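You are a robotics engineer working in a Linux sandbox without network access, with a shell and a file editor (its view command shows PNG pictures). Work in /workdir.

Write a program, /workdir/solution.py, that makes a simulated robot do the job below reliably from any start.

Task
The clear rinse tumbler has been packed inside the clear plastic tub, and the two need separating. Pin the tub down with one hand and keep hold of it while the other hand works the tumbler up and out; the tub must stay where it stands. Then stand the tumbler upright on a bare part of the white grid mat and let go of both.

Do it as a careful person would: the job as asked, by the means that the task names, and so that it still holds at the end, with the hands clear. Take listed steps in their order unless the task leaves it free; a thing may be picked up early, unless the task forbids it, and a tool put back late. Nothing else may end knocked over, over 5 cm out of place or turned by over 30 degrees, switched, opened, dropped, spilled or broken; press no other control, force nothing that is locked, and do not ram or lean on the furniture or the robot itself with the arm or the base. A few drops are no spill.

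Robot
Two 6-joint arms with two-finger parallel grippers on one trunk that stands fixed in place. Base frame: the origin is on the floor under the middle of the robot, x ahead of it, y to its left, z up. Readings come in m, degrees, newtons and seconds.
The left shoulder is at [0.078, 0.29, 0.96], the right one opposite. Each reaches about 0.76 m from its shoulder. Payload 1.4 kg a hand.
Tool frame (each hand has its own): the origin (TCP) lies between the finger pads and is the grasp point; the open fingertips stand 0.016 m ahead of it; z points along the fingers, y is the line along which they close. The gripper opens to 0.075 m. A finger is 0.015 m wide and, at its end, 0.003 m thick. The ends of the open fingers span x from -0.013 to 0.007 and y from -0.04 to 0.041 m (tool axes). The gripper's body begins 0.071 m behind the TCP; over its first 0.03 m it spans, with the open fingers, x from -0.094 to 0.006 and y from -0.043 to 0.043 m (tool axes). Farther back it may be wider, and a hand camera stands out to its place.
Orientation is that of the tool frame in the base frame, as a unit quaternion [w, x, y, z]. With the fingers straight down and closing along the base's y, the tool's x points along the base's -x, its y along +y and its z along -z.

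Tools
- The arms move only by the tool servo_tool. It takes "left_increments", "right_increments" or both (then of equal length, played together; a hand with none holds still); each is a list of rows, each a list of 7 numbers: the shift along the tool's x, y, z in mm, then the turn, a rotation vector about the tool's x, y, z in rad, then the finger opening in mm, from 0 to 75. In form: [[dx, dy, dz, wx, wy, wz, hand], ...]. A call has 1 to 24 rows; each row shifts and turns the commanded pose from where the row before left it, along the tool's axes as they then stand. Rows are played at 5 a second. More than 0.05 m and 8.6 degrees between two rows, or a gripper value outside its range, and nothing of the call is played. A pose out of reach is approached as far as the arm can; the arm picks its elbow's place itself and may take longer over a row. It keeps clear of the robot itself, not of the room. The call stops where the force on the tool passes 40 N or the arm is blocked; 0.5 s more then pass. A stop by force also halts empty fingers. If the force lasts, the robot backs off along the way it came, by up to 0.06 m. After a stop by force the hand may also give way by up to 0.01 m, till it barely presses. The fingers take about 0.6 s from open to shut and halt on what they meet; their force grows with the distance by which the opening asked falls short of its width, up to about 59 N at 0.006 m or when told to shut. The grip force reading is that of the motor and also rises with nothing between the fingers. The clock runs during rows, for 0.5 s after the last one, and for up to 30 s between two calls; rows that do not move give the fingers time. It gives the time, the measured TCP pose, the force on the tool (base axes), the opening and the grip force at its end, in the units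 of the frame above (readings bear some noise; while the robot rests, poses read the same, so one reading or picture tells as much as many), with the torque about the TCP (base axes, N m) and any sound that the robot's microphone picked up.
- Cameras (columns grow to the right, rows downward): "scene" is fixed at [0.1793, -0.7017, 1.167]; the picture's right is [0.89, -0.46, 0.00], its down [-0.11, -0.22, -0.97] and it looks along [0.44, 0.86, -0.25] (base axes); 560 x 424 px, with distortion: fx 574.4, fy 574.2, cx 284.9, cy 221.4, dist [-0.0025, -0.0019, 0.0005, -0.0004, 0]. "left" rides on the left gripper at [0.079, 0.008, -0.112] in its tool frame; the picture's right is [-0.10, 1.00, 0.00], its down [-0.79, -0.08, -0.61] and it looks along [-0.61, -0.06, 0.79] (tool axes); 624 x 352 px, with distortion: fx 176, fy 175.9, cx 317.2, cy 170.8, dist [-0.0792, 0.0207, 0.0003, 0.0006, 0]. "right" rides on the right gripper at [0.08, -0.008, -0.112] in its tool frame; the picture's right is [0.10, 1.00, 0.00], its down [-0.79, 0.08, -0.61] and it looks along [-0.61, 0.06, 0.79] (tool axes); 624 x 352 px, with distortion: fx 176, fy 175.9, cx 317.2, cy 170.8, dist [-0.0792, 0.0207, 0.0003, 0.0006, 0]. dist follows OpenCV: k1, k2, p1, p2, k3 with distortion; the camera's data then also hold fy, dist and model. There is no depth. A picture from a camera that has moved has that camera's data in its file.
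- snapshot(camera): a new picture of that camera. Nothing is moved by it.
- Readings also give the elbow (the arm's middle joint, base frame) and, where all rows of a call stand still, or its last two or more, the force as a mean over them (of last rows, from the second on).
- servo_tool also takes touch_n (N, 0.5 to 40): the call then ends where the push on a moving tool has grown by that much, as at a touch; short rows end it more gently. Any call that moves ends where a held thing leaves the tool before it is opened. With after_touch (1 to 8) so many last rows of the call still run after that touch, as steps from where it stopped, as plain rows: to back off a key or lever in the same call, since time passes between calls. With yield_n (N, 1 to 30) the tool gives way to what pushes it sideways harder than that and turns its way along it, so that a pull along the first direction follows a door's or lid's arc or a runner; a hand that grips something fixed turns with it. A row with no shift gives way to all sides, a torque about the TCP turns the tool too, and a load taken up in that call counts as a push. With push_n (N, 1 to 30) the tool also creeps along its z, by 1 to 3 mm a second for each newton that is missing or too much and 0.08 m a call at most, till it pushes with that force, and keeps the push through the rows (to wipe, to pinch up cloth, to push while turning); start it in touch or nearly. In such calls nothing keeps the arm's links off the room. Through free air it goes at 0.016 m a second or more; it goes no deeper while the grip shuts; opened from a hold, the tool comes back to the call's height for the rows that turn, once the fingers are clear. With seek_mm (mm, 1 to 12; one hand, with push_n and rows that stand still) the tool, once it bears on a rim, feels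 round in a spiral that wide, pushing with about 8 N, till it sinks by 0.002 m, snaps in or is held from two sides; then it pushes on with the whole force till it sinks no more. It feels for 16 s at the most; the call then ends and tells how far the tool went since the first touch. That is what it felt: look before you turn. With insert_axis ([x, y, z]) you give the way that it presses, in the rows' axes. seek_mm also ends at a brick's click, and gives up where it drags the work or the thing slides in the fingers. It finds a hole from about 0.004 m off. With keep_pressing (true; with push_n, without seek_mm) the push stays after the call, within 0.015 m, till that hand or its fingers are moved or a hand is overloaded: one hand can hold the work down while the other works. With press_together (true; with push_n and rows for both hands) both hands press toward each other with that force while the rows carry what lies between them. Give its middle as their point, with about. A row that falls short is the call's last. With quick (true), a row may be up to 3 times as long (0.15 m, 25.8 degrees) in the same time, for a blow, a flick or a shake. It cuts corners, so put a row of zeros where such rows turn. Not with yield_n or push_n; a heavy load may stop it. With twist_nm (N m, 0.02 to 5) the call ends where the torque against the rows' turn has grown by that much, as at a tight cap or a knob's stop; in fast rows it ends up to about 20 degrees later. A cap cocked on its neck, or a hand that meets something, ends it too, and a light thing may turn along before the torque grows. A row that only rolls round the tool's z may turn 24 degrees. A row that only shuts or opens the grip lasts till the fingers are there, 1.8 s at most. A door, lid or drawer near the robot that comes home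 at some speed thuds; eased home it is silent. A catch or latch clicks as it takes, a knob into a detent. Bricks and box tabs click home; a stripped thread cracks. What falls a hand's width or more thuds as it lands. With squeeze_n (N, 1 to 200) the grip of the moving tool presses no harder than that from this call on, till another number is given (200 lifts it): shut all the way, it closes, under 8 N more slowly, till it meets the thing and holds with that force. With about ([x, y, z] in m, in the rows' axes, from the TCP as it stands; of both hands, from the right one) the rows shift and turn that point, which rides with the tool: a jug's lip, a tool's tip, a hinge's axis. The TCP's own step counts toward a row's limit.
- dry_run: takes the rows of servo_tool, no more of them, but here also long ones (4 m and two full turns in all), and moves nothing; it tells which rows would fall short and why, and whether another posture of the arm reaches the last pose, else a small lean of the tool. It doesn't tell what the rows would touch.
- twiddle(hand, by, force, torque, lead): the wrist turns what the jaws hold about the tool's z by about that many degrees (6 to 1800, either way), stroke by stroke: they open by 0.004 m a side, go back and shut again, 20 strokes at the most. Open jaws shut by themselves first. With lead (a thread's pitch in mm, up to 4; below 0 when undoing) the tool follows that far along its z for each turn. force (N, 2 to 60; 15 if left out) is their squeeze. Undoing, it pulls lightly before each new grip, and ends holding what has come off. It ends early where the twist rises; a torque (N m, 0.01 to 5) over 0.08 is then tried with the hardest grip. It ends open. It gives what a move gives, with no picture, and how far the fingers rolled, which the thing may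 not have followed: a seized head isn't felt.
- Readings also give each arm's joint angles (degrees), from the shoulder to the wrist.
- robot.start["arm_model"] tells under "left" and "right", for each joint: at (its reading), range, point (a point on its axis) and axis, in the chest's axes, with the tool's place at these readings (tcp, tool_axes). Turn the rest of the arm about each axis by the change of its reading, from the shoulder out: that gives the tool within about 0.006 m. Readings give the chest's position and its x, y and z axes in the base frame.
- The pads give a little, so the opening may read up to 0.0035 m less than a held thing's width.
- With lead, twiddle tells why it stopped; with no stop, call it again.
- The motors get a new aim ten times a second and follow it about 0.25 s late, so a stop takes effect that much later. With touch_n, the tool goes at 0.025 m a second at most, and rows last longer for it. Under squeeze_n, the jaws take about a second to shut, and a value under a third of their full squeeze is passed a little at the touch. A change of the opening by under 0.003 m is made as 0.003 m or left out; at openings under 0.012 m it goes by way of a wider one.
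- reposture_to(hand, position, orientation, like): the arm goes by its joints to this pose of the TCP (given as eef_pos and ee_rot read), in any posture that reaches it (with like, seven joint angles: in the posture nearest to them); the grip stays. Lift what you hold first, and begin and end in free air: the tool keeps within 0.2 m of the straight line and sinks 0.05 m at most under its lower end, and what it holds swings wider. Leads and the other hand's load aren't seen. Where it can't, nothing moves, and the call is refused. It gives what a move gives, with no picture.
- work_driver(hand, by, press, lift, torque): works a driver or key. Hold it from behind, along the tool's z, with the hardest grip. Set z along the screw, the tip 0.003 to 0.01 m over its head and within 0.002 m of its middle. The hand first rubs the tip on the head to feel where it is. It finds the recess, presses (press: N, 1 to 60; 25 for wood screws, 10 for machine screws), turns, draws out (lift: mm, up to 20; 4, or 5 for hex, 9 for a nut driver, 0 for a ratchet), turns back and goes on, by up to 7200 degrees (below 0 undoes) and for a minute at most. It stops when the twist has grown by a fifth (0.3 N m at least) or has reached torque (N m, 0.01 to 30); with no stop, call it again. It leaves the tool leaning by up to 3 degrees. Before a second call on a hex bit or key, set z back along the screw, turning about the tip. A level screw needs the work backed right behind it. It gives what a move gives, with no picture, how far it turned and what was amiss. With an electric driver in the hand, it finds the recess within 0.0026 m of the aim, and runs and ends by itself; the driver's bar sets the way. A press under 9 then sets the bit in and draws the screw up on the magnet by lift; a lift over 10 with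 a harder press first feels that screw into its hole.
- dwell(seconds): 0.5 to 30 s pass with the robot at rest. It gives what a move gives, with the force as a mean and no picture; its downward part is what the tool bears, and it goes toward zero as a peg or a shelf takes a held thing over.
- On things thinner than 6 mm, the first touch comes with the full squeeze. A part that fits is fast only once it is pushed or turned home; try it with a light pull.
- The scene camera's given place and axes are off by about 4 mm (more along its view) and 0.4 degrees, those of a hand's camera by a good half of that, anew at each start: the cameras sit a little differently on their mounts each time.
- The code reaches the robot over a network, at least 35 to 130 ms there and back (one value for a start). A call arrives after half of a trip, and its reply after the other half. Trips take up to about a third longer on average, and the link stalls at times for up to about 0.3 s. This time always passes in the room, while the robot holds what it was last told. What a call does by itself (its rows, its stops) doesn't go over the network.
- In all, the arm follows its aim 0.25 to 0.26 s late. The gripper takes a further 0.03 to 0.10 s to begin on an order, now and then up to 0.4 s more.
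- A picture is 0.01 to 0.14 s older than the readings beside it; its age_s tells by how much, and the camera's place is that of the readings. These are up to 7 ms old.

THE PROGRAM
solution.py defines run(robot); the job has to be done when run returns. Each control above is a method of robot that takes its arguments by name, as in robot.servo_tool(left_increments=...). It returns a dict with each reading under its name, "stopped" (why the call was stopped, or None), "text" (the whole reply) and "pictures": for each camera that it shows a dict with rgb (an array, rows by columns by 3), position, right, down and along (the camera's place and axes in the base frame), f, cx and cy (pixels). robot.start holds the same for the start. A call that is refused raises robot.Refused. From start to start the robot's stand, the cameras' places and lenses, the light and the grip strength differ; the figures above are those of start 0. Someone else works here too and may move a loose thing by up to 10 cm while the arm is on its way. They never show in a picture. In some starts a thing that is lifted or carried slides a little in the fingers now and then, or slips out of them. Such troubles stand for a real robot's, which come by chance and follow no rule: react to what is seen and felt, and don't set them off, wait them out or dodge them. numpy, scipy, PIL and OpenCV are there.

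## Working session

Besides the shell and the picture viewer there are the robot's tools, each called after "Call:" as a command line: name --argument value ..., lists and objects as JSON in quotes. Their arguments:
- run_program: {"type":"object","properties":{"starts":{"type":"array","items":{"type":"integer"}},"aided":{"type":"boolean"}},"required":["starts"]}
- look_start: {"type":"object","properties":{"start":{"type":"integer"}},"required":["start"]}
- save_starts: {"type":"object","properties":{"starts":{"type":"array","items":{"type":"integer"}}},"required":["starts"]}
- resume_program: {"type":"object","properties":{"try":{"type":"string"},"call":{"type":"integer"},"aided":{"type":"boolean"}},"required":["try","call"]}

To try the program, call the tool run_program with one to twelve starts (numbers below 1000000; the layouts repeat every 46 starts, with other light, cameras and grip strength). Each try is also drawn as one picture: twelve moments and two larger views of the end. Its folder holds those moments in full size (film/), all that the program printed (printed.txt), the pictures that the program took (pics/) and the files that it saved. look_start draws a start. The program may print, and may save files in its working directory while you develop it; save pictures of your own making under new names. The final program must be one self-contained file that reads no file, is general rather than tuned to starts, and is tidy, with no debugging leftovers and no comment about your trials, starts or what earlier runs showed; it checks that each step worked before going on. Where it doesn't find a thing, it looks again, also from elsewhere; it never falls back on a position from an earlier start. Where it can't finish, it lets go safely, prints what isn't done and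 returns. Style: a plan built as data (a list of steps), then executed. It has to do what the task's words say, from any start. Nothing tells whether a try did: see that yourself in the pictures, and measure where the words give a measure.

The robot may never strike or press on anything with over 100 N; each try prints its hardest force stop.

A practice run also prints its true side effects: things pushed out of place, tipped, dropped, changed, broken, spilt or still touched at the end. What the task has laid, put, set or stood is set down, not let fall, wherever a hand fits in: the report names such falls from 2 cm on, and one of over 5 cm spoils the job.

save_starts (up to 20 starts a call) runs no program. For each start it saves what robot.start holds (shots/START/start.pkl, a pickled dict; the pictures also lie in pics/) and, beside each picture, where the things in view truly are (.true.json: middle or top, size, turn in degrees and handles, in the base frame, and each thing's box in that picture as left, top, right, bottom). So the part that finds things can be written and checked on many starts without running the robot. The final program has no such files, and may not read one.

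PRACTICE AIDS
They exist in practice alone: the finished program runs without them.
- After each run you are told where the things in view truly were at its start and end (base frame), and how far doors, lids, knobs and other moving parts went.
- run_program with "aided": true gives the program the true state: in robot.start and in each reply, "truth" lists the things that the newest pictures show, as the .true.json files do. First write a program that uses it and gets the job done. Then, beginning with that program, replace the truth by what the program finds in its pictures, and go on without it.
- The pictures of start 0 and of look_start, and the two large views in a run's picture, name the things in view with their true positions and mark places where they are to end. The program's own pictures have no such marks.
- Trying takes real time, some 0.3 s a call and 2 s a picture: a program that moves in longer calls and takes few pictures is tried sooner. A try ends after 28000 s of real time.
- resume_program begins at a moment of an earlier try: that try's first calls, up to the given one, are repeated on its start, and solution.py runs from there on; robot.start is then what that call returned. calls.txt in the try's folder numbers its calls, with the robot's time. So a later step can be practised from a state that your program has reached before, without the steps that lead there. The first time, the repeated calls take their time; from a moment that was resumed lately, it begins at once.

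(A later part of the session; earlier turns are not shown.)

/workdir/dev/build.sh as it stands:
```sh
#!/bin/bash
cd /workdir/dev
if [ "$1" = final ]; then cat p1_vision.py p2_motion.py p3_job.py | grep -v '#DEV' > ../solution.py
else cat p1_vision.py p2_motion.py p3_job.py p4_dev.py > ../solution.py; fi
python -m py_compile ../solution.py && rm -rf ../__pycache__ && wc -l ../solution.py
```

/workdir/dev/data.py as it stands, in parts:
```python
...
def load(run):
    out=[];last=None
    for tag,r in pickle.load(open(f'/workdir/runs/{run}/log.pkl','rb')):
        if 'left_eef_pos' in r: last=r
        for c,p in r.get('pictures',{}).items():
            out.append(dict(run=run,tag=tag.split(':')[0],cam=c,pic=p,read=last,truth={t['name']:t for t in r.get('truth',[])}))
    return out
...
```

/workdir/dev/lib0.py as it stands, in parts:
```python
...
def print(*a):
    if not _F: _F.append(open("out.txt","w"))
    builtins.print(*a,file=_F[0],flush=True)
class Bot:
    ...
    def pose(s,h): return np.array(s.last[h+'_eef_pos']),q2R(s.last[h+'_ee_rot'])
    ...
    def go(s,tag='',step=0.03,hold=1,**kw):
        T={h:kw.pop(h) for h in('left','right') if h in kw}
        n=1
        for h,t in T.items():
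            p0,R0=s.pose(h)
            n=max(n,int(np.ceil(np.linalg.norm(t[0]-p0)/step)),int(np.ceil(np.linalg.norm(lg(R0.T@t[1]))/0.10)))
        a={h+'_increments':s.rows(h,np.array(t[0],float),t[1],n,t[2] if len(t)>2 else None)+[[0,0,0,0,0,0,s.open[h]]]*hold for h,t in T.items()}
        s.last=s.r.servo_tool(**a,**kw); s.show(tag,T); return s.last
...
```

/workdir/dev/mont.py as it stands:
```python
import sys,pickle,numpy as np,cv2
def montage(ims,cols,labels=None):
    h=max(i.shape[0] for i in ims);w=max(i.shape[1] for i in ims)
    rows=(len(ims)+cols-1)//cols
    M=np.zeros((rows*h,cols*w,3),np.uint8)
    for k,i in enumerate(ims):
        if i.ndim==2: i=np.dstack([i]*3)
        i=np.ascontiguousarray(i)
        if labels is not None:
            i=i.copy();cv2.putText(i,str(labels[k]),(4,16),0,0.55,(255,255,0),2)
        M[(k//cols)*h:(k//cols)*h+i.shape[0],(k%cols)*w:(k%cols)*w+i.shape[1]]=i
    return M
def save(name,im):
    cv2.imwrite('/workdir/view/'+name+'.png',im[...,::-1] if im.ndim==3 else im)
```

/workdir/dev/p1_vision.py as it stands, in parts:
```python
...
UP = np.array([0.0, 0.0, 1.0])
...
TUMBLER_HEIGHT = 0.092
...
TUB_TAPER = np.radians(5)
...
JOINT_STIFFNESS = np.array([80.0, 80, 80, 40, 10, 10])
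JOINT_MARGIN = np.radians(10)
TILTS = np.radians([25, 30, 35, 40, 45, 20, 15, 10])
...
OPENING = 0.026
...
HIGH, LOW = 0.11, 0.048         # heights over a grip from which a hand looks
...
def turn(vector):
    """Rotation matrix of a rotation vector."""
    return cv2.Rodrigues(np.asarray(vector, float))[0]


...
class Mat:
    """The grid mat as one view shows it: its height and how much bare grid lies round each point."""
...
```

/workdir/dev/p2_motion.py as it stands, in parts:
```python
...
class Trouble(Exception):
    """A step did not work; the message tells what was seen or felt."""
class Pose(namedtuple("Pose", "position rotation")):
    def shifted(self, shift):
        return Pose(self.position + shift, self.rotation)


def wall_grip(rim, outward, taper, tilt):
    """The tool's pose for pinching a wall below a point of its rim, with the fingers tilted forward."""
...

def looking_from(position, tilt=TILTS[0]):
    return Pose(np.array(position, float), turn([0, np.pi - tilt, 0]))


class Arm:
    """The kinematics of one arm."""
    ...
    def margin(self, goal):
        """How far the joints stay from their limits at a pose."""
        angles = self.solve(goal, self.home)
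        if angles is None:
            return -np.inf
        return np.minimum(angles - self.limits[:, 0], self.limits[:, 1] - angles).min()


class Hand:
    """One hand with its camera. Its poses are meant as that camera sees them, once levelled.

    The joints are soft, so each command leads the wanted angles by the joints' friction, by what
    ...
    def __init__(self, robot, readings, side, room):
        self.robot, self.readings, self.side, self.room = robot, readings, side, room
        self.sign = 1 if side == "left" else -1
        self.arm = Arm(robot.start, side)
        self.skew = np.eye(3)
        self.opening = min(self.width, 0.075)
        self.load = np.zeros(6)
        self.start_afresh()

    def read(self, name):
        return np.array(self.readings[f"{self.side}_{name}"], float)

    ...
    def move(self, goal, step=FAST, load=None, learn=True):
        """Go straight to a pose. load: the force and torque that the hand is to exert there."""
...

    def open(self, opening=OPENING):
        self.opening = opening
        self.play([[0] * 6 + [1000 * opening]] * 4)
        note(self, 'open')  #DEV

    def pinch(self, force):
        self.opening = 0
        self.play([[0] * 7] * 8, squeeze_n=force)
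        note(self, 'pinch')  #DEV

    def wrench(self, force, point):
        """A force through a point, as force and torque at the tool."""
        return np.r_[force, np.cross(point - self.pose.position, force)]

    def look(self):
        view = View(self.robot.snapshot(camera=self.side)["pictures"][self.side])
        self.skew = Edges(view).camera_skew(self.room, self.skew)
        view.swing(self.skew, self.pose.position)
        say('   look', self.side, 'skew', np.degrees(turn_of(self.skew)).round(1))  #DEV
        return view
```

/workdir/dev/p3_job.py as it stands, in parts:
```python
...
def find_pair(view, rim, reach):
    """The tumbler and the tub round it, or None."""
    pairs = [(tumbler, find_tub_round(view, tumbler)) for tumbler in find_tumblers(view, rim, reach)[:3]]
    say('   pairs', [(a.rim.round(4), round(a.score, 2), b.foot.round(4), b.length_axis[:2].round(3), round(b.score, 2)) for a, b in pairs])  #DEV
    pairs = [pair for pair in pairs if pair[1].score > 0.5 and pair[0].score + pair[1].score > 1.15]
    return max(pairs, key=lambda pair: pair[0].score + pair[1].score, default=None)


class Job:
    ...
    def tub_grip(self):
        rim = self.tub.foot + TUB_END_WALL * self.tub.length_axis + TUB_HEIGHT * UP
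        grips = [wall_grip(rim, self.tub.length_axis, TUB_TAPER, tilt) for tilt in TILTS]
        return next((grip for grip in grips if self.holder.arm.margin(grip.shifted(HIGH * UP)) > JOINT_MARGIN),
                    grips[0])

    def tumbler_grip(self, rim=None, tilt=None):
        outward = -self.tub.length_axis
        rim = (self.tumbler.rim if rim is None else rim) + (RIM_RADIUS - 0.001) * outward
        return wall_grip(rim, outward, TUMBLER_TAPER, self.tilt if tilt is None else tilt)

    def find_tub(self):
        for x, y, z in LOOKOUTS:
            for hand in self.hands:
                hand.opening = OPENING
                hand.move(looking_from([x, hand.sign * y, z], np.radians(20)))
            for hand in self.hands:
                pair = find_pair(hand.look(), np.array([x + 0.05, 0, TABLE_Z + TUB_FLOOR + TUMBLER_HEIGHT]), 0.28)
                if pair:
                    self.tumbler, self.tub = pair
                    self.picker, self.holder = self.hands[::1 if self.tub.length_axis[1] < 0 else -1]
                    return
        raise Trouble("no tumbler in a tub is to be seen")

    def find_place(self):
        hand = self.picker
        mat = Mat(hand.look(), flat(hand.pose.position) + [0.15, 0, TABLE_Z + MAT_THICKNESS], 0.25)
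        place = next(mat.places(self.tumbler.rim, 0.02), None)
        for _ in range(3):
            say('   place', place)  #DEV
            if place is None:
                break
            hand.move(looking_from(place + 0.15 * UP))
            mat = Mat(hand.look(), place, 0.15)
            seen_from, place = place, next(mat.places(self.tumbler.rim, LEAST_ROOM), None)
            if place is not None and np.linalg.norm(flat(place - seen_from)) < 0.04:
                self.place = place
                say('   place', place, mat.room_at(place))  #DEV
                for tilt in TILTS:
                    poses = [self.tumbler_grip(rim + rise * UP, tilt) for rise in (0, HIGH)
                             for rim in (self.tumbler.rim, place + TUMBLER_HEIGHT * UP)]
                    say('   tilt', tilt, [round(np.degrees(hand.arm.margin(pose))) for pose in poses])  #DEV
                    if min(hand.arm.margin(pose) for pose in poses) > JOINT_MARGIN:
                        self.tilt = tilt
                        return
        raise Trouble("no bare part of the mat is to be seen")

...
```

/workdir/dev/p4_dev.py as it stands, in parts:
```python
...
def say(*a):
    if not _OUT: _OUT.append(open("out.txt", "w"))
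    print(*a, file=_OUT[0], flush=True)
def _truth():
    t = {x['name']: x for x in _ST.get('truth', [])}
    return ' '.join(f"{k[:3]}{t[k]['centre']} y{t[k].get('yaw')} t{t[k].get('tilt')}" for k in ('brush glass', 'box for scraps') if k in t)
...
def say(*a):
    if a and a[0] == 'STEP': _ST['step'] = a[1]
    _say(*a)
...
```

```bash
cd /workdir/dev; python - <<'E'
s=open('p1_vision.py').read()
s=s.replace("JOINT_MARGIN = np.radians(10)","JOINT_MARGIN = np.radians(20)")
open('p1_vision.py','w').write(s)
s=open('p2_motion.py').read()
s=s.replace('''def looking_from(position, tilt=TILTS[0]):
    return Pose(np.array(position, float), turn([0, np.pi - tilt, 0]))


''','')
s=s.replace('''        return np.minimum(angles - self.limits[:, 0], self.limits[:, 1] - angles).min()
''','''        return np.minimum(angles - self.limits[:, 0], self.limits[:, 1] - angles).min()

    def best_tilt(self, poses_at):
        """The first forward tilt of the tool with which the arm reaches some poses at ease."""
        return max(TILTS, key=lambda tilt: min(JOINT_MARGIN, *map(self.margin, poses_at(tilt))))
''')
s=s.replace('''    def open(self, opening''','''    def look_down_from(self, position):
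        def poses_at(tilt):
            return [Pose(np.array(position, float), turn([0, np.pi - tilt, 0]))]

        self.move(*poses_at(self.arm.best_tilt(poses_at)))
        return self.look()

    def open(self, opening''')
open('p2_motion.py','w').write(s)
s=open('p3_job.py').read()
s=s.replace('''        grips = [wall_grip(rim, self.tub.length_axis, TUB_TAPER, tilt) for tilt in TILTS]
        return next((grip for grip in grips if self.holder.arm.margin(grip.shifted(HIGH * UP)) > JOINT_MARGIN),
                    grips[0])
''','''
        def poses_at(tilt):
            return [wall_grip(rim + rise * UP, self.tub.length_axis, TUB_TAPER, tilt) for rise in (0, HIGH)]

        return poses_at(self.holder.arm.best_tilt(poses_at))[0]
''')
s=s.replace('''            for hand in self.hands:
                hand.opening = OPENING
                hand.move(looking_from([x, hand.sign * y, z], np.radians(20)))
            for hand in self.hands:
                pair = find_pair(hand.look(), np.array''','''            for hand in self.hands:
                hand.opening = OPENING
                view = hand.look_down_from([x, hand.sign * y, z])
                pair = find_pair(view, np.array''')
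s=s.replace('''            hand.move(looking_from(place + 0.15 * UP))
            mat = Mat(hand.look(), place, 0.15)
''','''            mat = Mat(hand.look_down_from(place + 0.15 * UP), place, 0.15)
''')
a=s.index("                for tilt in TILTS:\n                    poses");b=s.index('        raise Trouble("no bare')
s=s[:a]+'''                self.tilt = hand.arm.best_tilt(lambda tilt: [
                    self.tumbler_grip(rim, tilt).shifted(rise * UP) for rise in (0, HIGH)
                    for rim in (self.tumbler.rim, place + TUMBLER_HEIGHT * UP)])
                say('   tilt', np.degrees(self.tilt))  #DEV
                return
'''+s[b:]
open('p3_job.py','w').write(s)
E
./build.sh
```

```text
892 ../solution.py
```

Call:
run_program --starts '[110]' --aided true

```text
start 110: the program ran to its end; ended at 29 s after 20 calls; force stops 0; side effects: scrap box is still touched; picture: runs/008_start110/film.png
truly, at the start (base frame, m): box for scraps middle [0.445, -0.08, 0.79], turned 90.0 degrees; brush glass middle [0.445, -0.055, 0.811], turned 90.0 degrees; grid mat middle [0.654, -0.001, 0.761], turned 90.0 degrees; lid middle [0.37, -0.32, 0.773], turned 90.0 degrees; lid of the pale pink ink cube middle [0.603, 0.21, 0.778], turned 102.0 degrees; pale pink ink cube middle [0.603, 0.21, 0.772], turned 102.0 degrees; lid of the blush ink cube middle [0.646, -0.257, 0.776], turned 60.0 degrees
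truly, at the end (base frame, m): box for scraps middle [0.445, -0.081, 0.79], turned 90.0 degrees; brush glass middle [0.445, -0.051, 0.814], turned 90.0 degrees; grid mat middle [0.654, -0.001, 0.761], turned 90.0 degrees; lid middle [0.37, -0.32, 0.773], turned 90.0 degrees; lid of the blush ink cube middle [0.646, -0.257, 0.776], turned 60.0 degrees; blush ink cube middle [0.646, -0.257, 0.77], turned 60.0 degrees; sheet of card with two stamped lilies middle [0.686, -0.055, 0.762], its own corners [[0.824, -0.165, 0.762], [0.827, 0.051, 0.762], [0.548, 0.055, 0.762], [0.544, -0.16, 0.762]], 100% lying open; clear case of red inks middle [0.681, -0.276, 0.766], turned 60.0 degrees; lid of the clear case of red inks middle [0.689, -0.281, 0.781], turned to -0.0 degrees (shut 0.0, open 150.0); lid of the vermilion ink cube middle [0.706, -0.291, 0.776], turned 150.0 degrees; lid of the coral ink cube middle [0.747, -0.239, 0.775], turned -46.0 degrees; coral ink cube middle [0.747, -0.239, 0.768], turned -46.0 degrees; lid of the pale pink ink cube middle [0.603, 0.21, 0.778], turned 102.0 degrees; pale pink ink cube middle [0.603, 0.21, 0.772], turned 102.0 degrees; oblong acrylic block middle [0.688, 0.102, 0.767], turned 82.0 degrees; lid of the ruby ink cube middle [0.735, -0.307, 0.776], turned -120.0 degrees
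truly, parts that move: lid of the clear case of red inks turns from 0 (shut) to 150 (open) degrees: -0 at the start, -0 to -0 on the way, -0 at the end
Could not take hold of the tumbler: the left hand has lost sight of the tumbler
```

```bash
cd /workdir; cat runs/008_start110/out.txt | sed 's/array//g; s/np.float64//g'
```

```text
STEP find the tub
  #1 2.3 l move [0.3879 0.1409 0.9681] e[-2.1  0.9 -1.9] [ 0.4  0.2 -0. ] F[-0.3, 0.4, -0.1] w0.0254 g0.0  
      TRUE bru[0.445, -0.055, 0.811] y90.0 t0 box[0.445, -0.08, 0.79] y90.0 t0
   look left skew [-0.8  1.2 -0.1]
   pairs [(([ 0.4465, -0.0558,  0.8614]), 0.6, ([ 0.4452, -0.0786,  0.7644]), ([ 0.028, -1.   ]), 0.73), (([0.361 , 0.3436, 0.8349]), 0.36, ([0.3575, 0.344 , 0.7379]), ([0.543, 0.84 ]), 0.18)]
STEP find a bare part of the mat
      TRUE bru[0.445, -0.055, 0.811] y90.0 t0 box[0.445, -0.08, 0.79] y90.0 t0
   look left skew [-0.8  1.2 -0.6]
   place [0.5639 0.1144 0.7673]
  #4 5.9 l move [0.5658 0.1148 0.922 ] e[1.9 0.4 4.7] [-0.4 -0.2 -0.2] F[-7.9, 2.2, -1.7] w0.0254 g0.0  
      TRUE bru[0.445, -0.055, 0.811] y90.0 t0 box[0.445, -0.08, 0.79] y90.0 t0
   look left skew [-1.5 -0.9 -0.2]
   place [0.5774 0.1084 0.7668] 0.0555
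   tilt 29.999999999999996
STEP pin the tub
  #6 8.8 r move [ 0.4452 -0.1561  0.9213] e[ 0.7 -2.7 -0.9] [-0.5 -0.  -0.3] F[-2.0, -0.6, 0.6] w0.075 g0.1  
      TRUE bru[0.445, -0.055, 0.811] y90.0 t0 box[0.445, -0.08, 0.79] y90.0 t0
   look right skew [-3.8  1.4  1.4]
   pairs [(([ 0.4434, -0.0536,  0.8615]), 0.76, ([ 0.442 , -0.0801,  0.7645]), ([ 0.009, -1.   ]), 0.71)]
  #8 10.7 r move [ 0.4398 -0.154   0.8626] e[-0.1  0.9  2.3] [ 0.4 -0.1  0.3] F[-0.3, 0.2, 1.6] w0.075 g0.1  
  #9 11.7 r move [ 0.4392 -0.1548  0.8591] e[-0.7  0.1 -1.2] [-0.2  0.1 -0.1] F[0.3, 0.6, 1.4] w0.075 g0.0  
  #10 12.7 r move [ 0.4396 -0.1546  0.8599] e[-0.3  0.3 -0.4] [0.3 0.2 0. ] F[0.6, 1.6, -0.6] w0.075 g0.0  
      TRUE bru[0.445, -0.055, 0.811] y90.0 t0 box[0.445, -0.08, 0.79] y90.0 t0
   look right skew [-4.1  1.   1.2]
   tub Tub(foot=([ 0.4425, -0.0796,  0.7645]), length_axis=([-0.0004, -1.    ,  0.    ]), score=0.35492798686027527) [0.5 0.5 0. ]
  #12 13.9 r move [ 0.4392 -0.1545  0.8601] e[-0.5 -0.1 -0.2] [-0.   0.   0.1] F[-3.6, -1.1, -0.7] w0.075 g0.1  
  #13 15.9 r move [ 0.4405 -0.1538  0.8249] e[0.8 0.6 0.6] [ 0.   0.  -0.2] F[-0.3, 0.4, 1.7] w0.075 g0.0  
  #14 17.1 r move [ 0.4404 -0.1534  0.8118] e[ 0.7  1.  -0.5] [ 0.2 -0.1 -0. ] F[0.2, 1.5, 1.0] w0.075 g0.1  
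  #15 18.0 r move [ 0.4381 -0.1557  0.8112] e[-1.6 -1.3 -1.1] [-0.5  0.3 -0.1] F[0.3, 1.3, -1.1] w0.075 g0.0  
  #16 19.0 r move [ 0.4395 -0.1538  0.8121] e[-0.2  0.6 -0.2] [-0.  0.  0.] F[1.3, -0.3, -1.6] w0.075 g0.0  
  #17 24.0 r pinch [ 0.4401 -0.1528  0.8128]  F[0.7, 0.8, 0.4] w0.0062 g51.5  
  #18 25.8 r move [ 0.4399 -0.1546  0.8108] e[-0.2 -1.8 -2. ] [-0.2 -0.   0.1] F[0.0, 0.8, 7.8] w0.0062 g51.5  
STEP take hold of the tumbler
  #19 28.4 l move [ 0.4387 -0.0162  0.9519] e[-2.1  0.6 -6.2] [0.6 0.5 0.5] F[-0.1, 0.0, -1.4] w0.0254 g0.0  
      TRUE bru[0.445, -0.051, 0.814] y90.0 t9 box[0.445, -0.081, 0.79] y90.0 t0
   look left skew [0.9 1.4 0.4]
   pairs [(([ 0.4514, -0.0497,  0.8532]), 0.43, ([ 0.4477, -0.0839,  0.7562]), ([ 0.003, -1.   ]), 0.43), (([ 0.4362, -0.0436,  0.88  ]), 0.42, ([ 0.4454, -0.049 ,  0.783 ]), ([ 0.932, -0.363]), 0.35)]
   pairs [(([ 0.4514, -0.0497,  0.8532]), 0.43, ([ 0.4477, -0.0839,  0.7562]), ([ 0.003, -1.   ]), 0.43), (([ 0.4362, -0.0436,  0.88  ]), 0.42, ([ 0.4454, -0.049 ,  0.783 ]), ([ 0.932, -0.363]), 0.35)]
cpu 3.281025938
```

```bash
cd /workdir/dev; sed -i 's/self.opening = min(self.width, 0.075)/self.opening = OPENING/' p2_motion.py; sed -i '/^                hand.opening = OPENING$/d' p3_job.py; ./build.sh; cat > out.sh <<'E'
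#!/bin/bash
sed 's/array//g; s/np.float64//g; s/  */ /g' /workdir/runs/$1/out.txt
E
chmod +x out.sh
```

```text
891 ../solution.py
```

Call:
run_program --starts '[110]' --aided true

```text
start 110: the program ran to its end; ended at 31 s after 24 calls; force stops 0; side effects: scrap box is still touched; picture: runs/009_start110/film.png
truly, at the start (base frame, m): box for scraps middle [0.445, -0.08, 0.79], turned 90.0 degrees; brush glass middle [0.445, -0.055, 0.811], turned 90.0 degrees; grid mat middle [0.654, -0.001, 0.761], turned 90.0 degrees; lid middle [0.37, -0.32, 0.773], turned 90.0 degrees; lid of the pale pink ink cube middle [0.603, 0.21, 0.778], turned 102.0 degrees; pale pink ink cube middle [0.603, 0.21, 0.772], turned 102.0 degrees; lid of the blush ink cube middle [0.646, -0.257, 0.776], turned 60.0 degrees
truly, at the end (base frame, m): box for scraps middle [0.441, -0.082, 0.79], turned 92.0 degrees; brush glass middle [0.44, -0.052, 0.815], turned 92.0 degrees; grid mat middle [0.654, -0.001, 0.761], turned 90.0 degrees; lid middle [0.37, -0.32, 0.773], turned 90.0 degrees; lid of the blush ink cube middle [0.646, -0.257, 0.776], turned 60.0 degrees; blush ink cube middle [0.646, -0.257, 0.77], turned 60.0 degrees; sheet of card with two stamped lilies middle [0.686, -0.055, 0.762], its own corners [[0.824, -0.165, 0.762], [0.827, 0.051, 0.762], [0.548, 0.055, 0.762], [0.544, -0.16, 0.762]], 100% lying open; clear case of red inks middle [0.681, -0.276, 0.766], turned 60.0 degrees; lid of the clear case of red inks middle [0.689, -0.281, 0.781], turned to -0.0 degrees (shut 0.0, open 150.0); lid of the vermilion ink cube middle [0.706, -0.291, 0.776], turned 150.0 degrees; lid of the pale pink ink cube middle [0.603, 0.21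, 0.778], turned 102.0 degrees; pale pink ink cube middle [0.603, 0.21, 0.772], turned 102.0 degrees; oblong acrylic block middle [0.688, 0.102, 0.767], turned 82.0 degrees; lid of the coral ink cube middle [0.747, -0.239, 0.775], turned -46.0 degrees; coral ink cube middle [0.747, -0.239, 0.768], turned -46.0 degrees; lid of the ruby ink cube middle [0.735, -0.307, 0.776], turned -120.0 degrees
truly, parts that move: lid of the clear case of red inks turns from 0 (shut) to 150 (open) degrees: -0 at the start, -0 to -0 on the way, -0 at the end
Could not take hold of the tumbler: the left hand has lost sight of the tumbler
```

```bash
cd /workdir; dev/out.sh 009_start110 | tail -n +12
```

```text
 look left skew [-0.6 0.9 0.1]
 place [0.5792 0.1155 0.7662] 0.056224994441973944
 tilt 29.999999999999996
STEP pin the tub
 #6 8.9 r move [ 0.4453 -0.1538 0.9202] e[ 0.1 -1.3 -0.2] [-0.3 -0.3 -0.2] F[0.2, 0.4, 2.4] w0.0262 g0.1 
 TRUE bru[0.445, -0.055, 0.811] y90.0 t0 box[0.445, -0.08, 0.79] y90.0 t0
 look right skew [-3.7 1.6 1.4]
 pairs [(([ 0.4431, -0.054 , 0.8624]), 0.78, ([ 0.442 , -0.0795, 0.7654]), ([ 0.003, -1. ]), 0.75)]
 #8 10.8 r move [ 0.4399 -0.154 0.8631] e[0.4 0.3 1.9] [0.3 0.1 0.1] F[-1.8, 0.5, 3.2] w0.0262 g0.0 
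 #9 11.8 r move [ 0.438 -0.1545 0.8596] e[-1.5 -0.2 -1.6] [-0. 0.1 -0.1] F[0.5, -0.7, 1.6] w0.0262 g0.0 
 #10 12.8 r move [ 0.4396 -0.1548 0.8608] e[ 0.1 -0.5 -0.4] [-0.2 0.3 0.1] F[-3.6, 0.1, -0.5] w0.0262 g0.1 
 TRUE bru[0.445, -0.055, 0.811] y90.0 t0 box[0.445, -0.08, 0.79] y90.0 t0
 look right skew [-3.9 0.7 1. ]
 tub Tub(foot=([ 0.4423, -0.079 , 0.7654]), length_axis=([-0.0162, -0.9999, 0. ]), score=0.41976237297058105) [0.26 0.5 0. ]
 #12 14.0 r move [ 0.4392 -0.1518 0.8615] e[0.8 2. 0.3] [ 0.4 -0.2 -0.1] F[-0.3, -0.2, -1.3] w0.0262 g0.0 
 #13 15.0 r move [ 0.4401 -0.1547 0.8615] e[ 1.7 -0.9 0.3] [-0.3 -0.4 0. ] F[1.2, 0.4, -0.2] w0.0262 g0.0 
 #14 15.9 r move [ 0.4361 -0.1529 0.8597] e[-2.3 0.9 -1.5] [0.3 0.7 0.2] F[2.0, 1.9, -0.8] w0.0262 g0.1 
 #15 16.9 r move [ 0.4385 -0.155 0.8602] e[ 0.1 -1.2 -1. ] [-0.5 -0. -0.2] F[1.2, 0.0, -1.9] w0.0262 g0.1 
 #16 18.9 r move [ 0.4385 -0.1528 0.828 ] e[0.1 1. 2.8] [ 0.5 -0.3 -0. ] F[-0.4, 0.2, 1.4] w0.0262 g0.0 
 #17 20.3 r move [ 0.4394 -0.1546 0.8158] e[ 1. -0.8 2.6] [ 0.2 -0.5 0.4] F[0.1, 0.6, 1.6] w0.0262 g0.1 
 #18 21.3 r move [ 0.4382 -0.1528 0.814 ] e[-0.2 1. 0.8] [ 0.2 0.1 -0.3] F[-4.4, -3.2, 1.5] w0.0262 g0.0 
 #19 22.3 r move [ 0.4405 -0.1547 0.8132] e[ 2.1 -0.9 -0. ] [-0.2 -0.4 0. ] F[-1.3, 0.5, 2.0] w0.0262 g0.1 
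 #20 23.3 r move [ 0.4341 -0.1531 0.8107] e[-4.3 0.7 -2.5] [ 0. 0.9 -0.1] F[4.4, 1.4, -1.4] w0.0262 g0.0 
 #21 26.3 r pinch [ 0.4333 -0.1526 0.8104] F[-0.8, -1.3, 0.0] w0.0072 g31.5 
 #22 28.1 r move [ 0.4322 -0.1532 0.8088] e[-1.1 -0.6 -1.6] [-0.7 -0.2 0.1] F[0.0, -0.2, 7.8] w0.0072 g31.5 
STEP take hold of the tumbler
 #23 30.7 l move [ 0.4386 -0.0152 0.9492] e[-2.5 1.9 -9.8] [1.1 0.6 0.2] F[5.3, -5.2, 0.5] w0.0254 g0.0 
 TRUE bru[0.44, -0.052, 0.815] y92.0 t9 box[0.441, -0.082, 0.79] y92.0 t0
 look left skew [-1.1 1.3 -0. ]
 pairs [(([ 0.4485, -0.0542, 0.8515]), 0.43, ([ 0.4243, -0.066 , 0.7545]), ([-0.879, -0.477]), 0.45), (([ 0.4272, -0.0428, 0.8879]), 0.41, ([ 0.42 , -0.0115, 0.7909]), ([-0.03, 1. ]), 0.43)]
 pairs [(([ 0.4485, -0.0542, 0.8515]), 0.43, ([ 0.4243, -0.066 , 0.7545]), ([-0.879, -0.477]), 0.45), (([ 0.4272, -0.0428, 0.8879]), 0.41, ([ 0.42 , -0.0115, 0.7909]), ([-0.03, 1. ]), 0.43)]
cpu 3.453823519
```

```bash
cd /workdir; ls runs/009_start110/film runs/009_start110/pics; python - <<'E'
import sys;sys.path.insert(0,'dev')
from mont import *;import glob,pickle
fs=sorted(glob.glob('runs/009_start110/film/*.png'))
ims=[cv2.imread(f)[...,::-1] for f in fs];print([i.shape for i in ims][:2])
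L=pickle.load(open('runs/009_start110/log.pkl','rb'))
for tag,r in L:
    if 'truth' in r: print(tag,r.get('time'),[(t['centre'],t['tilt']) for t in r['truth'] if t['name']=='brush glass'])
last=[r for t,r in L if t.endswith('snapshot')][-1]['pictures']['left']['rgb']
save('m',montage([ims[-1],ims[-4],cv2.resize(last[0:300,120:520],None,fx=2,fy=2)],3))
E
```

```text
runs/009_start110/film:
00_0s.png
01_6s.png
02_6s.png
03_12s.png
04_12s.png
05_17s.png
06_17s.png
07_22s.png
08_22s.png
09_28s.png
10_28s.png
11_31s.png

runs/009_start110/pics:
000_left.json
000_left.png
000_right.json
000_right.png
000_scene.json
000_scene.png
002_left.json
002_left.png
003_left.json
003_left.png
006_left.json
006_left.png
008_right.json
008_right.png
013_right.json
013_right.png
029_left.json
029_left.png
[(400, 640, 3), (400, 640, 3)]
start 0.0 [([0.445, -0.055, 0.811], 0)]
find the tub:servo_tool 2.3 [([0.445, -0.055, 0.811], 0)]
find the tub:snapshot None [([0.445, -0.055, 0.811], 0)]
find a bare part of the mat:snapshot None [([0.445, -0.055, 0.811], 0)]
find a bare part of the mat:servo_tool 5.9 [([0.445, -0.055, 0.811], 0)]
find a bare part of the mat:snapshot None [([0.445, -0.055, 0.811], 0)]
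pin the tub:servo_tool 8.9 [([0.445, -0.055, 0.811], 0)]
pin the tub:snapshot None [([0.445, -0.055, 0.811], 0)]
pin the tub:servo_tool 10.8 [([0.445, -0.055, 0.811], 0)]
pin the tub:servo_tool 11.8 [([0.445, -0.055, 0.811], 0)]
pin the tub:servo_tool 12.8 [([0.445, -0.055, 0.811], 0)]
pin the tub:snapshot None [([0.445, -0.055, 0.811], 0)]
pin the tub:servo_tool 14.0 [([0.445, -0.055, 0.811], 0)]
pin the tub:servo_tool 15.0 [([0.445, -0.055, 0.811], 0)]
pin the tub:servo_tool 15.9 [([0.445, -0.055, 0.811], 0)]
pin the tub:servo_tool 16.9 [([0.445, -0.055, 0.811], 0)]
pin the tub:servo_tool 18.9 [([0.445, -0.055, 0.811], 0)]
pin the tub:servo_tool 20.3 [([0.445, -0.055, 0.811], 0)]
pin the tub:servo_tool 21.3 [([0.445, -0.055, 0.811], 0)]
pin the tub:servo_tool 22.3 [([0.445, -0.055, 0.811], 0)]
pin the tub:servo_tool 23.3 [([0.445, -0.055, 0.811], 0)]
pin the tub:servo_tool 26.3 [([0.441, -0.057, 0.812], 0)]
pin the tub:servo_tool 28.1 [([0.441, -0.056, 0.813], 1)]
take hold of the tumbler:servo_tool 30.7 [([0.44, -0.052, 0.815], 9)]
take hold of the tumbler:snapshot None [([0.44, -0.052, 0.815], 9)]
```

View /workdir/view/m.png

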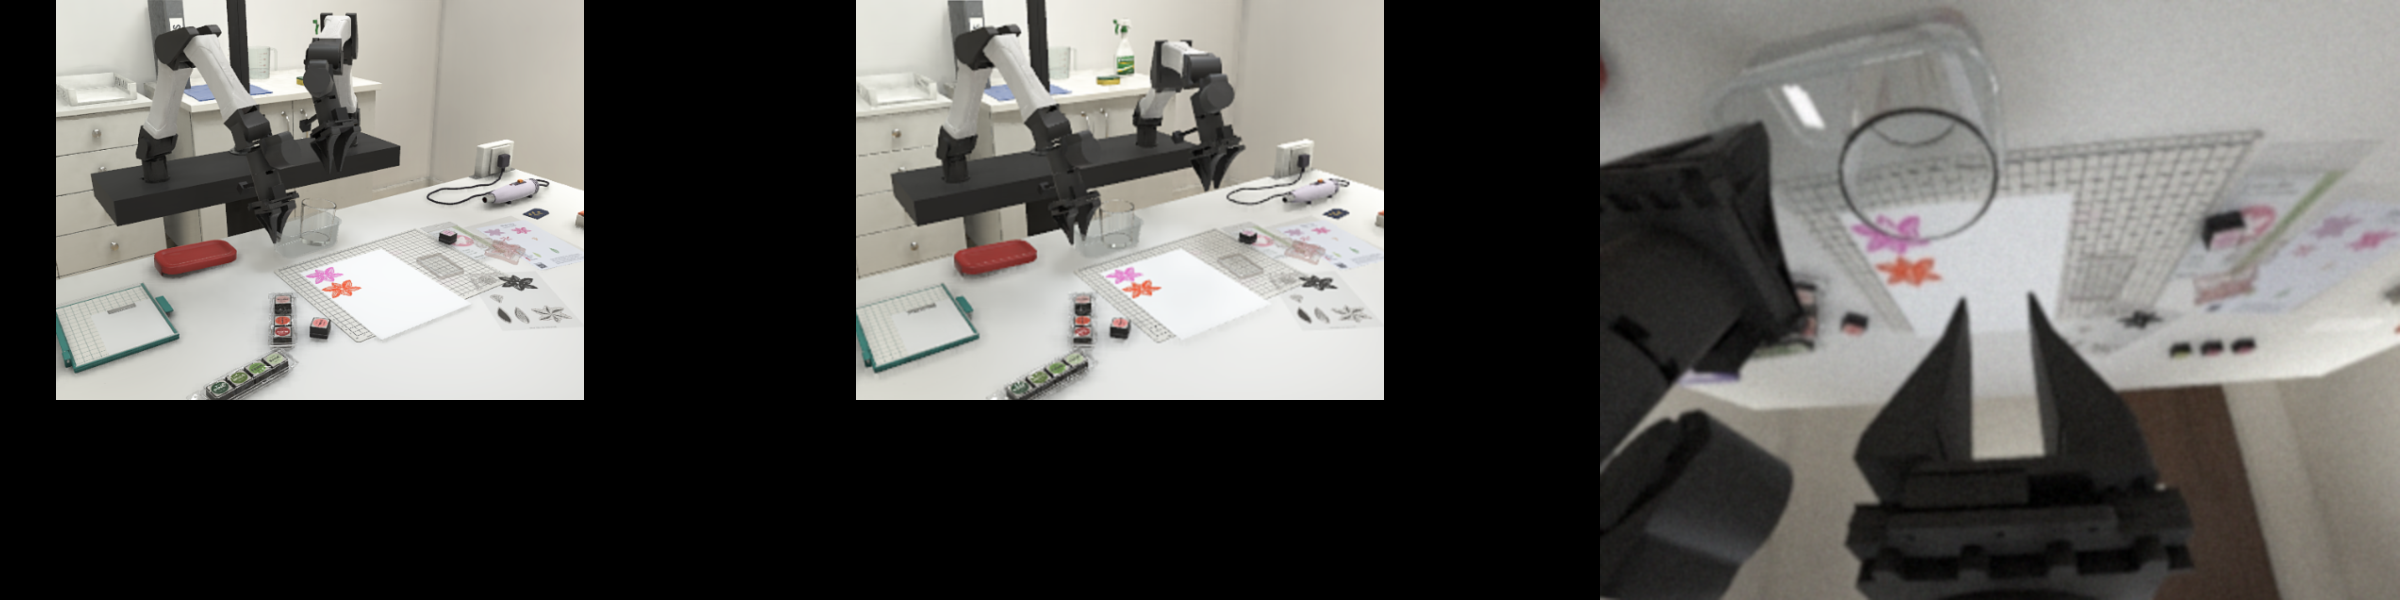

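```bash
cd /workdir; cat runs/009_start110/calls.txt | cut -c1-150 | tail -12; cat dev/lib0.py > solution.py; cat >> solution.py <<'E'
def run(robot):
    b=Bot(robot);A=np.array
    def tr(r): print('      truth',r.get('time'),[(t['name'][:3],t['centre'],t['yaw'],t['tilt']) for t in r['truth'] if t['name'] in('brush glass','box for scraps')])
    for k in range(4): tr(robot.dwell(seconds=1.5))
    p0,R=b.pose('left');p1=A([0.441,-0.017,0.959])
    for k in range(1,7):
        tr(b.go('m',left=(p0+(p1-p0)*k/6,R,26)))
    for k in range(2): tr(robot.dwell(seconds=1.5))
E
```

```text
13 15.0 s servo_tool
14 15.9 s servo_tool
15 16.9 s servo_tool
16 18.9 s servo_tool
17 20.3 s servo_tool
18 21.3 s servo_tool
19 22.3 s servo_tool
20 23.3 s servo_tool
21 26.3 s servo_tool
22 28.1 s servo_tool
23 30.7 s servo_tool
24 30.8 s snapshot
```

Call:
resume_program --try "009_start110" --call 22 --aided true

```text
start 110: the program ran to its end; ended at 48 s after 12 calls; force stops 0; side effects: scrap box is still touched; picture: runs/010_start110/film.png
truly, at the start (base frame, m): box for scraps middle [0.445, -0.08, 0.79], turned 90.0 degrees; brush glass middle [0.445, -0.055, 0.811], turned 90.0 degrees; grid mat middle [0.654, -0.001, 0.761], turned 90.0 degrees; lid middle [0.37, -0.32, 0.773], turned 90.0 degrees; lid of the pale pink ink cube middle [0.603, 0.21, 0.778], turned 102.0 degrees; pale pink ink cube middle [0.603, 0.21, 0.772], turned 102.0 degrees; lid of the blush ink cube middle [0.646, -0.257, 0.776], turned 60.0 degrees
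truly, at the end (base frame, m): box for scraps middle [0.441, -0.082, 0.79], turned 92.0 degrees; brush glass middle [0.44, -0.048, 0.819], turned 92.0 degrees; grid mat middle [0.654, -0.001, 0.761], turned 90.0 degrees; lid middle [0.37, -0.32, 0.773], turned 90.0 degrees; lid of the blush ink cube middle [0.646, -0.257, 0.776], turned 60.0 degrees; blush ink cube middle [0.646, -0.257, 0.77], turned 60.0 degrees; sheet of card with two stamped lilies middle [0.686, -0.055, 0.762], its own corners [[0.824, -0.165, 0.762], [0.827, 0.051, 0.762], [0.548, 0.055, 0.762], [0.544, -0.16, 0.762]], 100% lying open; clear case of red inks middle [0.681, -0.276, 0.766], turned 60.0 degrees; lid of the clear case of red inks middle [0.689, -0.281, 0.781], turned to -0.0 degrees (shut 0.0, open 150.0); lid of the vermilion ink cube middle [0.706, -0.291, 0.776], turned 150.0 degrees; lid of the coral ink cube middle [0.747, -0.239, 0.775], turned -46.0 degrees; coral ink cube middle [0.747, -0.239, 0.768], turned -46.0 degrees; lid of the pale pink ink cube middle [0.603, 0.21, 0.778], turned 102.0 degrees; oblong acrylic block middle [0.688, 0.102, 0.767], turned 82.0 degrees; pale pink ink cube middle [0.603, 0.21, 0.772], turned 102.0 degrees; lid of the ruby ink cube middle [0.735, -0.307, 0.776], turned -120.0 degrees
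truly, parts that move: lid of the clear case of red inks turns from 0 (shut) to 150 (open) degrees: -0 at the start, -0 to -0 on the way, -0 at the end
```

```bash
cd /workdir; ls runs | tail -2; cat runs/010*/out.txt | grep -v "^\[m"
```

```text
009_start110
010_start110
      truth 30.2 [('box', [0.441, -0.082, 0.79], 92.0, 0), ('bru', [0.44, -0.052, 0.814], 92.0, 8)]
      truth 32.2 [('box', [0.441, -0.082, 0.79], 92.0, 0), ('bru', [0.44, -0.051, 0.815], 92.0, 10)]
      truth 34.3 [('box', [0.441, -0.082, 0.79], 92.0, 0), ('bru', [0.44, -0.05, 0.816], 92.0, 12)]
      truth 36.4 [('box', [0.441, -0.082, 0.79], 92.0, 0), ('bru', [0.44, -0.049, 0.817], 92.0, 14)]
    l [0.5464 0.0886 0.9136] e [ -3.3   1.8 -14.3] [ 0.5  2.  -0.6] F [7.5, -4.4, 1.5] w 0.0254 g 0.0
    r [ 0.4321 -0.1535  0.8086] e [0. 0. 0.] [0. 0. 0.] F [0.7, -0.3, 7.9] w 0.0072 g 31.6
      truth 37.6 [('box', [0.441, -0.082, 0.79], 92.0, 0), ('bru', [0.44, -0.048, 0.817], 92.0, 15)]
    l [0.5299 0.0626 0.9336] e [ 1.9 -3.5 -0.5] [ 0.1 -0.5  0. ] F [7.9, -3.7, 2.4] w 0.0254 g 0.1
    r [ 0.4321 -0.1535  0.8086] e [0. 0. 0.] [0. 0. 0.] F [0.4, -0.5, 9.0] w 0.0072 g 32.1
      truth 38.8 [('box', [0.441, -0.082, 0.79], 92.0, 0), ('bru', [0.44, -0.048, 0.818], 92.0, 15)]
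    l [0.5069 0.045  0.9423] e [ 0.7 -0.3  2. ] [-0.1 -0.4 -0. ] F [6.8, -3.8, 1.0] w 0.0254 g 0.0
    r [ 0.4321 -0.1535  0.8086] e [0. 0. 0.] [0. 0. 0.] F [-0.3, -0.7, 8.1] w 0.0072 g 31.4
      truth 40.0 [('box', [0.441, -0.082, 0.79], 92.0, 0), ('bru', [0.44, -0.048, 0.818], 92.0, 15)]
    l [0.4859 0.0252 0.9463] e [ 1.4  0.7 -0.3] [-0.1 -0.4 -0. ] F [6.3, -5.0, 1.2] w 0.0254 g 0.0
    r [ 0.4321 -0.1536  0.8086] e [0. 0. 0.] [0. 0. 0.] F [0.6, 0.4, 7.8] w 0.0072 g 32.0
      truth 41.2 [('box', [0.441, -0.082, 0.79], 92.0, 0), ('bru', [0.44, -0.048, 0.818], 92.0, 15)]
    l [0.4592 0.0053 0.9497] e [-3.5  1.5 -3.1] [ 0.5  0.8 -0.2] F [1.6, 0.1, -1.3] w 0.0254 g 0.0
    r [ 0.432  -0.1536  0.8086] e [0. 0. 0.] [0. 0. 0.] F [1.3, 0.4, 8.4] w 0.0072 g 31.3
      truth 42.4 [('box', [0.441, -0.082, 0.79], 92.0, 0), ('bru', [0.44, -0.048, 0.818], 92.0, 15)]
    l [ 0.4423 -0.0171  0.9644] e [ 1.3 -0.1  5.4] [-0.2 -0.6  0.2] F [0.1, 1.4, -1.1] w 0.0254 g 0.1
    r [ 0.432  -0.1536  0.8086] e [0. 0. 0.] [0. 0. 0.] F [0.5, -1.1, 8.2] w 0.0072 g 31.4
      truth 43.5 [('box', [0.441, -0.082, 0.79], 92.0, 0), ('bru', [0.44, -0.048, 0.819], 92.0, 15)]
      truth 45.6 [('box', [0.441, -0.082, 0.79], 92.0, 0), ('bru', [0.44, -0.048, 0.819], 92.0, 16)]
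      truth 47.7 [('box', [0.441, -0.082, 0.79], 92.0, 0), ('bru', [0.44, -0.048, 0.819], 92.0, 16)]
```

```bash
cd /workdir; python - <<'E'
import pickle
L=pickle.load(open('runs/005_start14/log.pkl','rb'))
for tag,r in L:
    if 'truth' in r and 'time' in r: print(tag,r.get('time'),r['right_force'],r['right_grasp_force'],[(t['centre'],t['tilt']) for t in r['truth'] if t['name'] in('brush glass','box for scraps')])
E
cd dev; cat > mkexp.sh <<'E'
#!/bin/bash
# solution = library + experiment + dev wrapper
cd /workdir/dev; cat p1_vision.py p2_motion.py p3_job.py $1 p4_dev.py > ../solution.py
E
chmod +x mkexp.sh; cat > e5.py <<'E'

def run(robot):
    import pickle
    st=pickle.load(open('/workdir/runs/009_start110/log.pkl','rb'))[0][1]
    robot.start=dict(robot.start,arm_model=st['arm_model'])
    h=Hand(robot,dict(robot.start),'right',np.eye(3))
    h.drag=np.array([0,1,-1,0,0,0])*0.
    def w(tag,n=2):
        for k in range(n):
            r=robot.dwell(seconds=2.5);_ST['truth']=r['truth'];say('   ',tag,r['time'],r['right_force'],r['right_wrist_torque'],r['right_grasp_force'],_truth())
    h.pinch(30);w('pinch',3)
    for f,arm in((3,0),(6,0),(3,0.03),(6,0.03),(6,0.06),(9,0.06)):
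        h.move(h.pose,load=h.wrench(-f*UP,h.pose.position+[0,arm,0]),learn=False);w(f'{f} {arm}')
E
./mkexp.sh e5.py
```

```text
a 1.9 [-1.1, -0.1, 1.0] 0.0 [([0.445, -0.03, 0.79], 0), ([0.445, -0.005, 0.811], 0)]
b 3.6 [0.7, 0.0, 0.9] 0.1 [([0.445, -0.03, 0.79], 0), ([0.445, -0.005, 0.811], 0)]
b 4.6 [-0.5, -1.0, 2.1] 0.1 [([0.445, -0.03, 0.79], 0), ([0.445, -0.005, 0.811], 0)]
b 5.5 [1.2, -0.1, -0.4] 0.0 [([0.445, -0.03, 0.79], 0), ([0.445, -0.005, 0.811], 0)]
c 7.4 [-1.3, -0.5, 2.1] 0.0 [([0.445, -0.03, 0.79], 0), ([0.445, -0.005, 0.811], 0)]
pinch 10.3 [0.4, 0.7, 2.5] 38.9 [([0.447, -0.038, 0.79], 0), ([0.447, -0.013, 0.813], 0)]
press 11.7 [-0.1, -0.4, 3.2] 39.1 [([0.447, -0.037, 0.79], 0), ([0.447, -0.011, 0.813], 2)]
d 13.5 [0.1, 0.6, 3.3] 38.6 [([0.447, -0.037, 0.79], 0), ([0.447, -0.008, 0.814], 8)]
pinch 16.4 [0.3, -1.0, 2.6] 37.6 [([0.449, -0.034, 0.79], 0), ([0.449, -0.008, 0.816], 2)]
lift 18.0 [0.1, -0.6, 3.3] 37.7 [([0.449, -0.034, 0.79], 0), ([0.449, -0.008, 0.817], 2)]
lift 19.6 [-0.9, -1.6, 2.8] 37.2 [([0.448, -0.032, 0.79], 0), ([0.448, -0.006, 0.817], 2)]
lift 21.2 [-0.6, 0.0, 2.6] 37.4 [([0.446, -0.029, 0.791], 1), ([0.447, -0.004, 0.818], 1)]
lift 22.8 [-1.3, 0.3, 2.5] 37.3 [([0.444, -0.025, 0.792], 2), ([0.445, 0.001, 0.821], 2)]
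lift 25.4 [-1.1, 0.2, 4.7] 31.6 [([0.448, -0.023, 0.793], 3), ([0.448, 0.014, 0.886], 3)]
carry 28.4 [-0.8, -0.4, 3.0] 32.1 [([0.448, -0.023, 0.793], 3), ([0.574, 0.176, 0.904], 2)]
low 30.1 [-2.0, 0.6, 4.4] 32.2 [([0.448, -0.024, 0.793], 3), ([0.573, 0.177, 0.831], 2)]
set 31.1 [-1.5, 0.2, -0.2] 31.7 [([0.449, -0.021, 0.793], 3), ([0.568, 0.179, 0.826], 2)]
open 33.0 [-0.7, -0.4, 0.1] 31.6 [([0.449, -0.021, 0.793], 3), ([0.566, 0.178, 0.808], 0)]
up 34.9 [-0.5, 0.7, -0.5] 32.0 [([0.449, -0.022, 0.793], 3), ([0.566, 0.178, 0.808], 0)]
open 36.6 [-0.8, 0.0, 0.9] 0.0 [([0.448, -0.022, 0.79], 0), ([0.566, 0.178, 0.808], 0)]
up 38.4 [0.8, 0.8, -2.4] 0.1 [([0.448, -0.022, 0.79], 0), ([0.566, 0.178, 0.808], 0)]
```

Call:
resume_program --try "009_start110" --call 18 --aided true

```text
start 110: the program ran to its end; ended at 77 s after 22 calls; force stops 0; side effects: scrap box is still touched; picture: runs/011_start110/film.png
truly, at the start (base frame, m): box for scraps middle [0.445, -0.08, 0.79], turned 90.0 degrees; brush glass middle [0.445, -0.055, 0.811], turned 90.0 degrees; grid mat middle [0.654, -0.001, 0.761], turned 90.0 degrees; lid middle [0.37, -0.32, 0.773], turned 90.0 degrees; lid of the pale pink ink cube middle [0.603, 0.21, 0.778], turned 102.0 degrees; pale pink ink cube middle [0.603, 0.21, 0.772], turned 102.0 degrees; lid of the blush ink cube middle [0.646, -0.257, 0.776], turned 60.0 degrees
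truly, at the end (base frame, m): box for scraps middle [0.447, -0.079, 0.79], turned 89.0 degrees; brush glass middle [0.447, -0.045, 0.82], turned 90.0 degrees; grid mat middle [0.654, -0.001, 0.761], turned 90.0 degrees; lid of the pale pink ink cube middle [0.603, 0.21, 0.778], turned 102.0 degrees; pale pink ink cube middle [0.603, 0.21, 0.772], turned 102.0 degrees; lid middle [0.37, -0.32, 0.773], turned 90.0 degrees; oblong acrylic block middle [0.688, 0.102, 0.767], turned 82.0 degrees; sealed pack of lily dies middle [0.613, 0.246, 0.762], turned 86.0 degrees; lid of the blush ink cube middle [0.646, -0.257, 0.776], turned 60.0 degrees; blush ink cube middle [0.646, -0.257, 0.77], turned 60.0 degrees; solid lily stamp middle [0.655, 0.278, 0.763], turned 22.0 degrees; long border stamp middle [0.762, 0.156, 0.765], turned 62.0 degrees; sheet of card with two stamped lilies middle [0.686, -0.055, 0.762], its own corners [[0.824, -0.165, 0.762], [0.827, 0.051, 0.762], [0.548, 0.055, 0.762], [0.544, -0.16, 0.762]], 100% lying open; short border stamp middle [0.78, 0.112, 0.764], turned 152.0 degrees; lily shading stamp middle [0.721, 0.27, 0.775], turned -66.0 degrees; bud cluster stamp middle [0.782, 0.143, 0.764], turned 62.0 degrees
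```

```bash
cd /workdir; dev/out.sh 011_start110
```

```text
 #1 24.3 r pinch [ 0.4396 -0.1519 0.8137] F[0.3, -0.6, 0.8] w0.0066 g29.9 
 pinch 27.4 [-1.0, -1.0, 0.1] [0.06, -0.04, 0.05] 30.0 bru[0.446, -0.052, 0.814] y90.0 t5 box[0.445, -0.08, 0.79] y90.0 t0
 pinch 30.5 [-0.7, -0.2, 0.9] [0.08, -0.05, 0.04] 30.0 bru[0.446, -0.049, 0.815] y90.0 t10 box[0.445, -0.08, 0.79] y90.0 t0
 pinch 33.5 [-0.5, -0.7, 1.5] [0.11, -0.02, -0.01] 30.0 bru[0.446, -0.047, 0.816] y90.0 t13 box[0.446, -0.08, 0.79] y90.0 t0
 #5 34.7 r move [ 0.4393 -0.1513 0.8131] e[-0.3 0.6 -0.6] [0. 0.1 0. ] F[-2.5, -1.5, 2.9] w0.0066 g30.1 
 3 0 37.8 [-4.1, -1.4, 4.1] [0.13, -0.12, 0.07] 30.4 bru[0.446, -0.046, 0.818] y89.0 t15 box[0.446, -0.08, 0.79] y89.0 t0
 3 0 40.9 [-4.2, -1.6, 3.6] [0.1, -0.13, 0.08] 29.6 bru[0.446, -0.046, 0.818] y89.0 t15 box[0.446, -0.08, 0.79] y89.0 t0
 #8 42.1 r move [ 0.439 -0.1511 0.8125] e[-0.3 0.2 -0.6] [-0. -0. 0.1] F[-0.8, -1.7, 6.8] w0.0066 g29.9 
 6 0 45.1 [-0.6, -1.7, 7.4] [0.11, 0.13, 0.06] 30.2 bru[0.446, -0.046, 0.819] y89.0 t16 box[0.446, -0.08, 0.79] y89.0 t0
 6 0 48.2 [0.4, -2.0, 7.9] [0.13, 0.16, 0.06] 29.7 bru[0.446, -0.045, 0.819] y89.0 t16 box[0.446, -0.079, 0.79] y89.0 t0
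 #11 49.4 r move [ 0.4393 -0.1508 0.813 ] e[0.3 0.3 0.5] [-0. -0.1 -0. ] F[-2.8, -2.4, 3.7] w0.0066 g29.7 
 3 0.03 52.5 [-1.8, -2.5, 3.9] [0.24, 0.06, 0.07] 29.6 bru[0.447, -0.045, 0.82] y89.0 t16 box[0.446, -0.079, 0.79] y89.0 t0
 3 0.03 55.6 [-2.3, -2.0, 4.1] [0.23, 0.05, 0.03] 30.5 bru[0.447, -0.045, 0.82] y89.0 t16 box[0.446, -0.079, 0.79] y89.0 t0
 #14 56.8 r move [ 0.4393 -0.1508 0.8123] e[ 0. 0. -0.7] [-0.1 -0. 0.1] F[-0.7, 0.1, 8.4] w0.0066 g30.1 
 6 0.03 59.8 [-0.5, -0.5, 7.6] [0.18, 0.28, 0.06] 29.7 bru[0.447, -0.045, 0.82] y89.0 t17 box[0.446, -0.079, 0.79] y89.0 t0
 6 0.03 62.9 [-0.7, -1.5, 7.8] [0.19, 0.23, 0.06] 30.3 bru[0.447, -0.045, 0.82] y89.0 t17 box[0.446, -0.079, 0.79] y89.0 t0
 #17 63.9 r move [ 0.4395 -0.1508 0.8121] e[ 0.2 0. -0.2] [-0.2 0. -0.1] F[-1.5, -0.8, 7.4] w0.0066 g30.1 
 6 0.06 67.0 [-2.6, -2.5, 8.1] [0.26, 0.26, 0.05] 29.7 bru[0.447, -0.045, 0.82] y89.0 t17 box[0.447, -0.079, 0.79] y89.0 t0
 6 0.06 70.1 [-1.5, -1.7, 8.7] [0.24, 0.26, 0.04] 30.5 bru[0.447, -0.045, 0.82] y89.0 t17 box[0.447, -0.079, 0.79] y89.0 t0
 #20 71.3 r move [ 0.4399 -0.1515 0.8115] e[ 0.4 -0.7 -0.6] [-0.3 -0.2 -0.1] F[-0.7, 0.9, 11.5] w0.0066 g30.3 
 9 0.06 74.3 [-0.4, -0.5, 11.1] [0.33, 0.35, 0.04] 30.5 bru[0.447, -0.045, 0.82] y90.0 t17 box[0.447, -0.079, 0.79] y89.0 t0
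 9 0.06 77.4 [-0.6, -0.4, 10.4] [0.34, 0.32, 0.03] 30.4 bru[0.447, -0.045, 0.82] y90.0 t17 box[0.447, -0.079, 0.79] y89.0 t0
cpu 0.55317388
```

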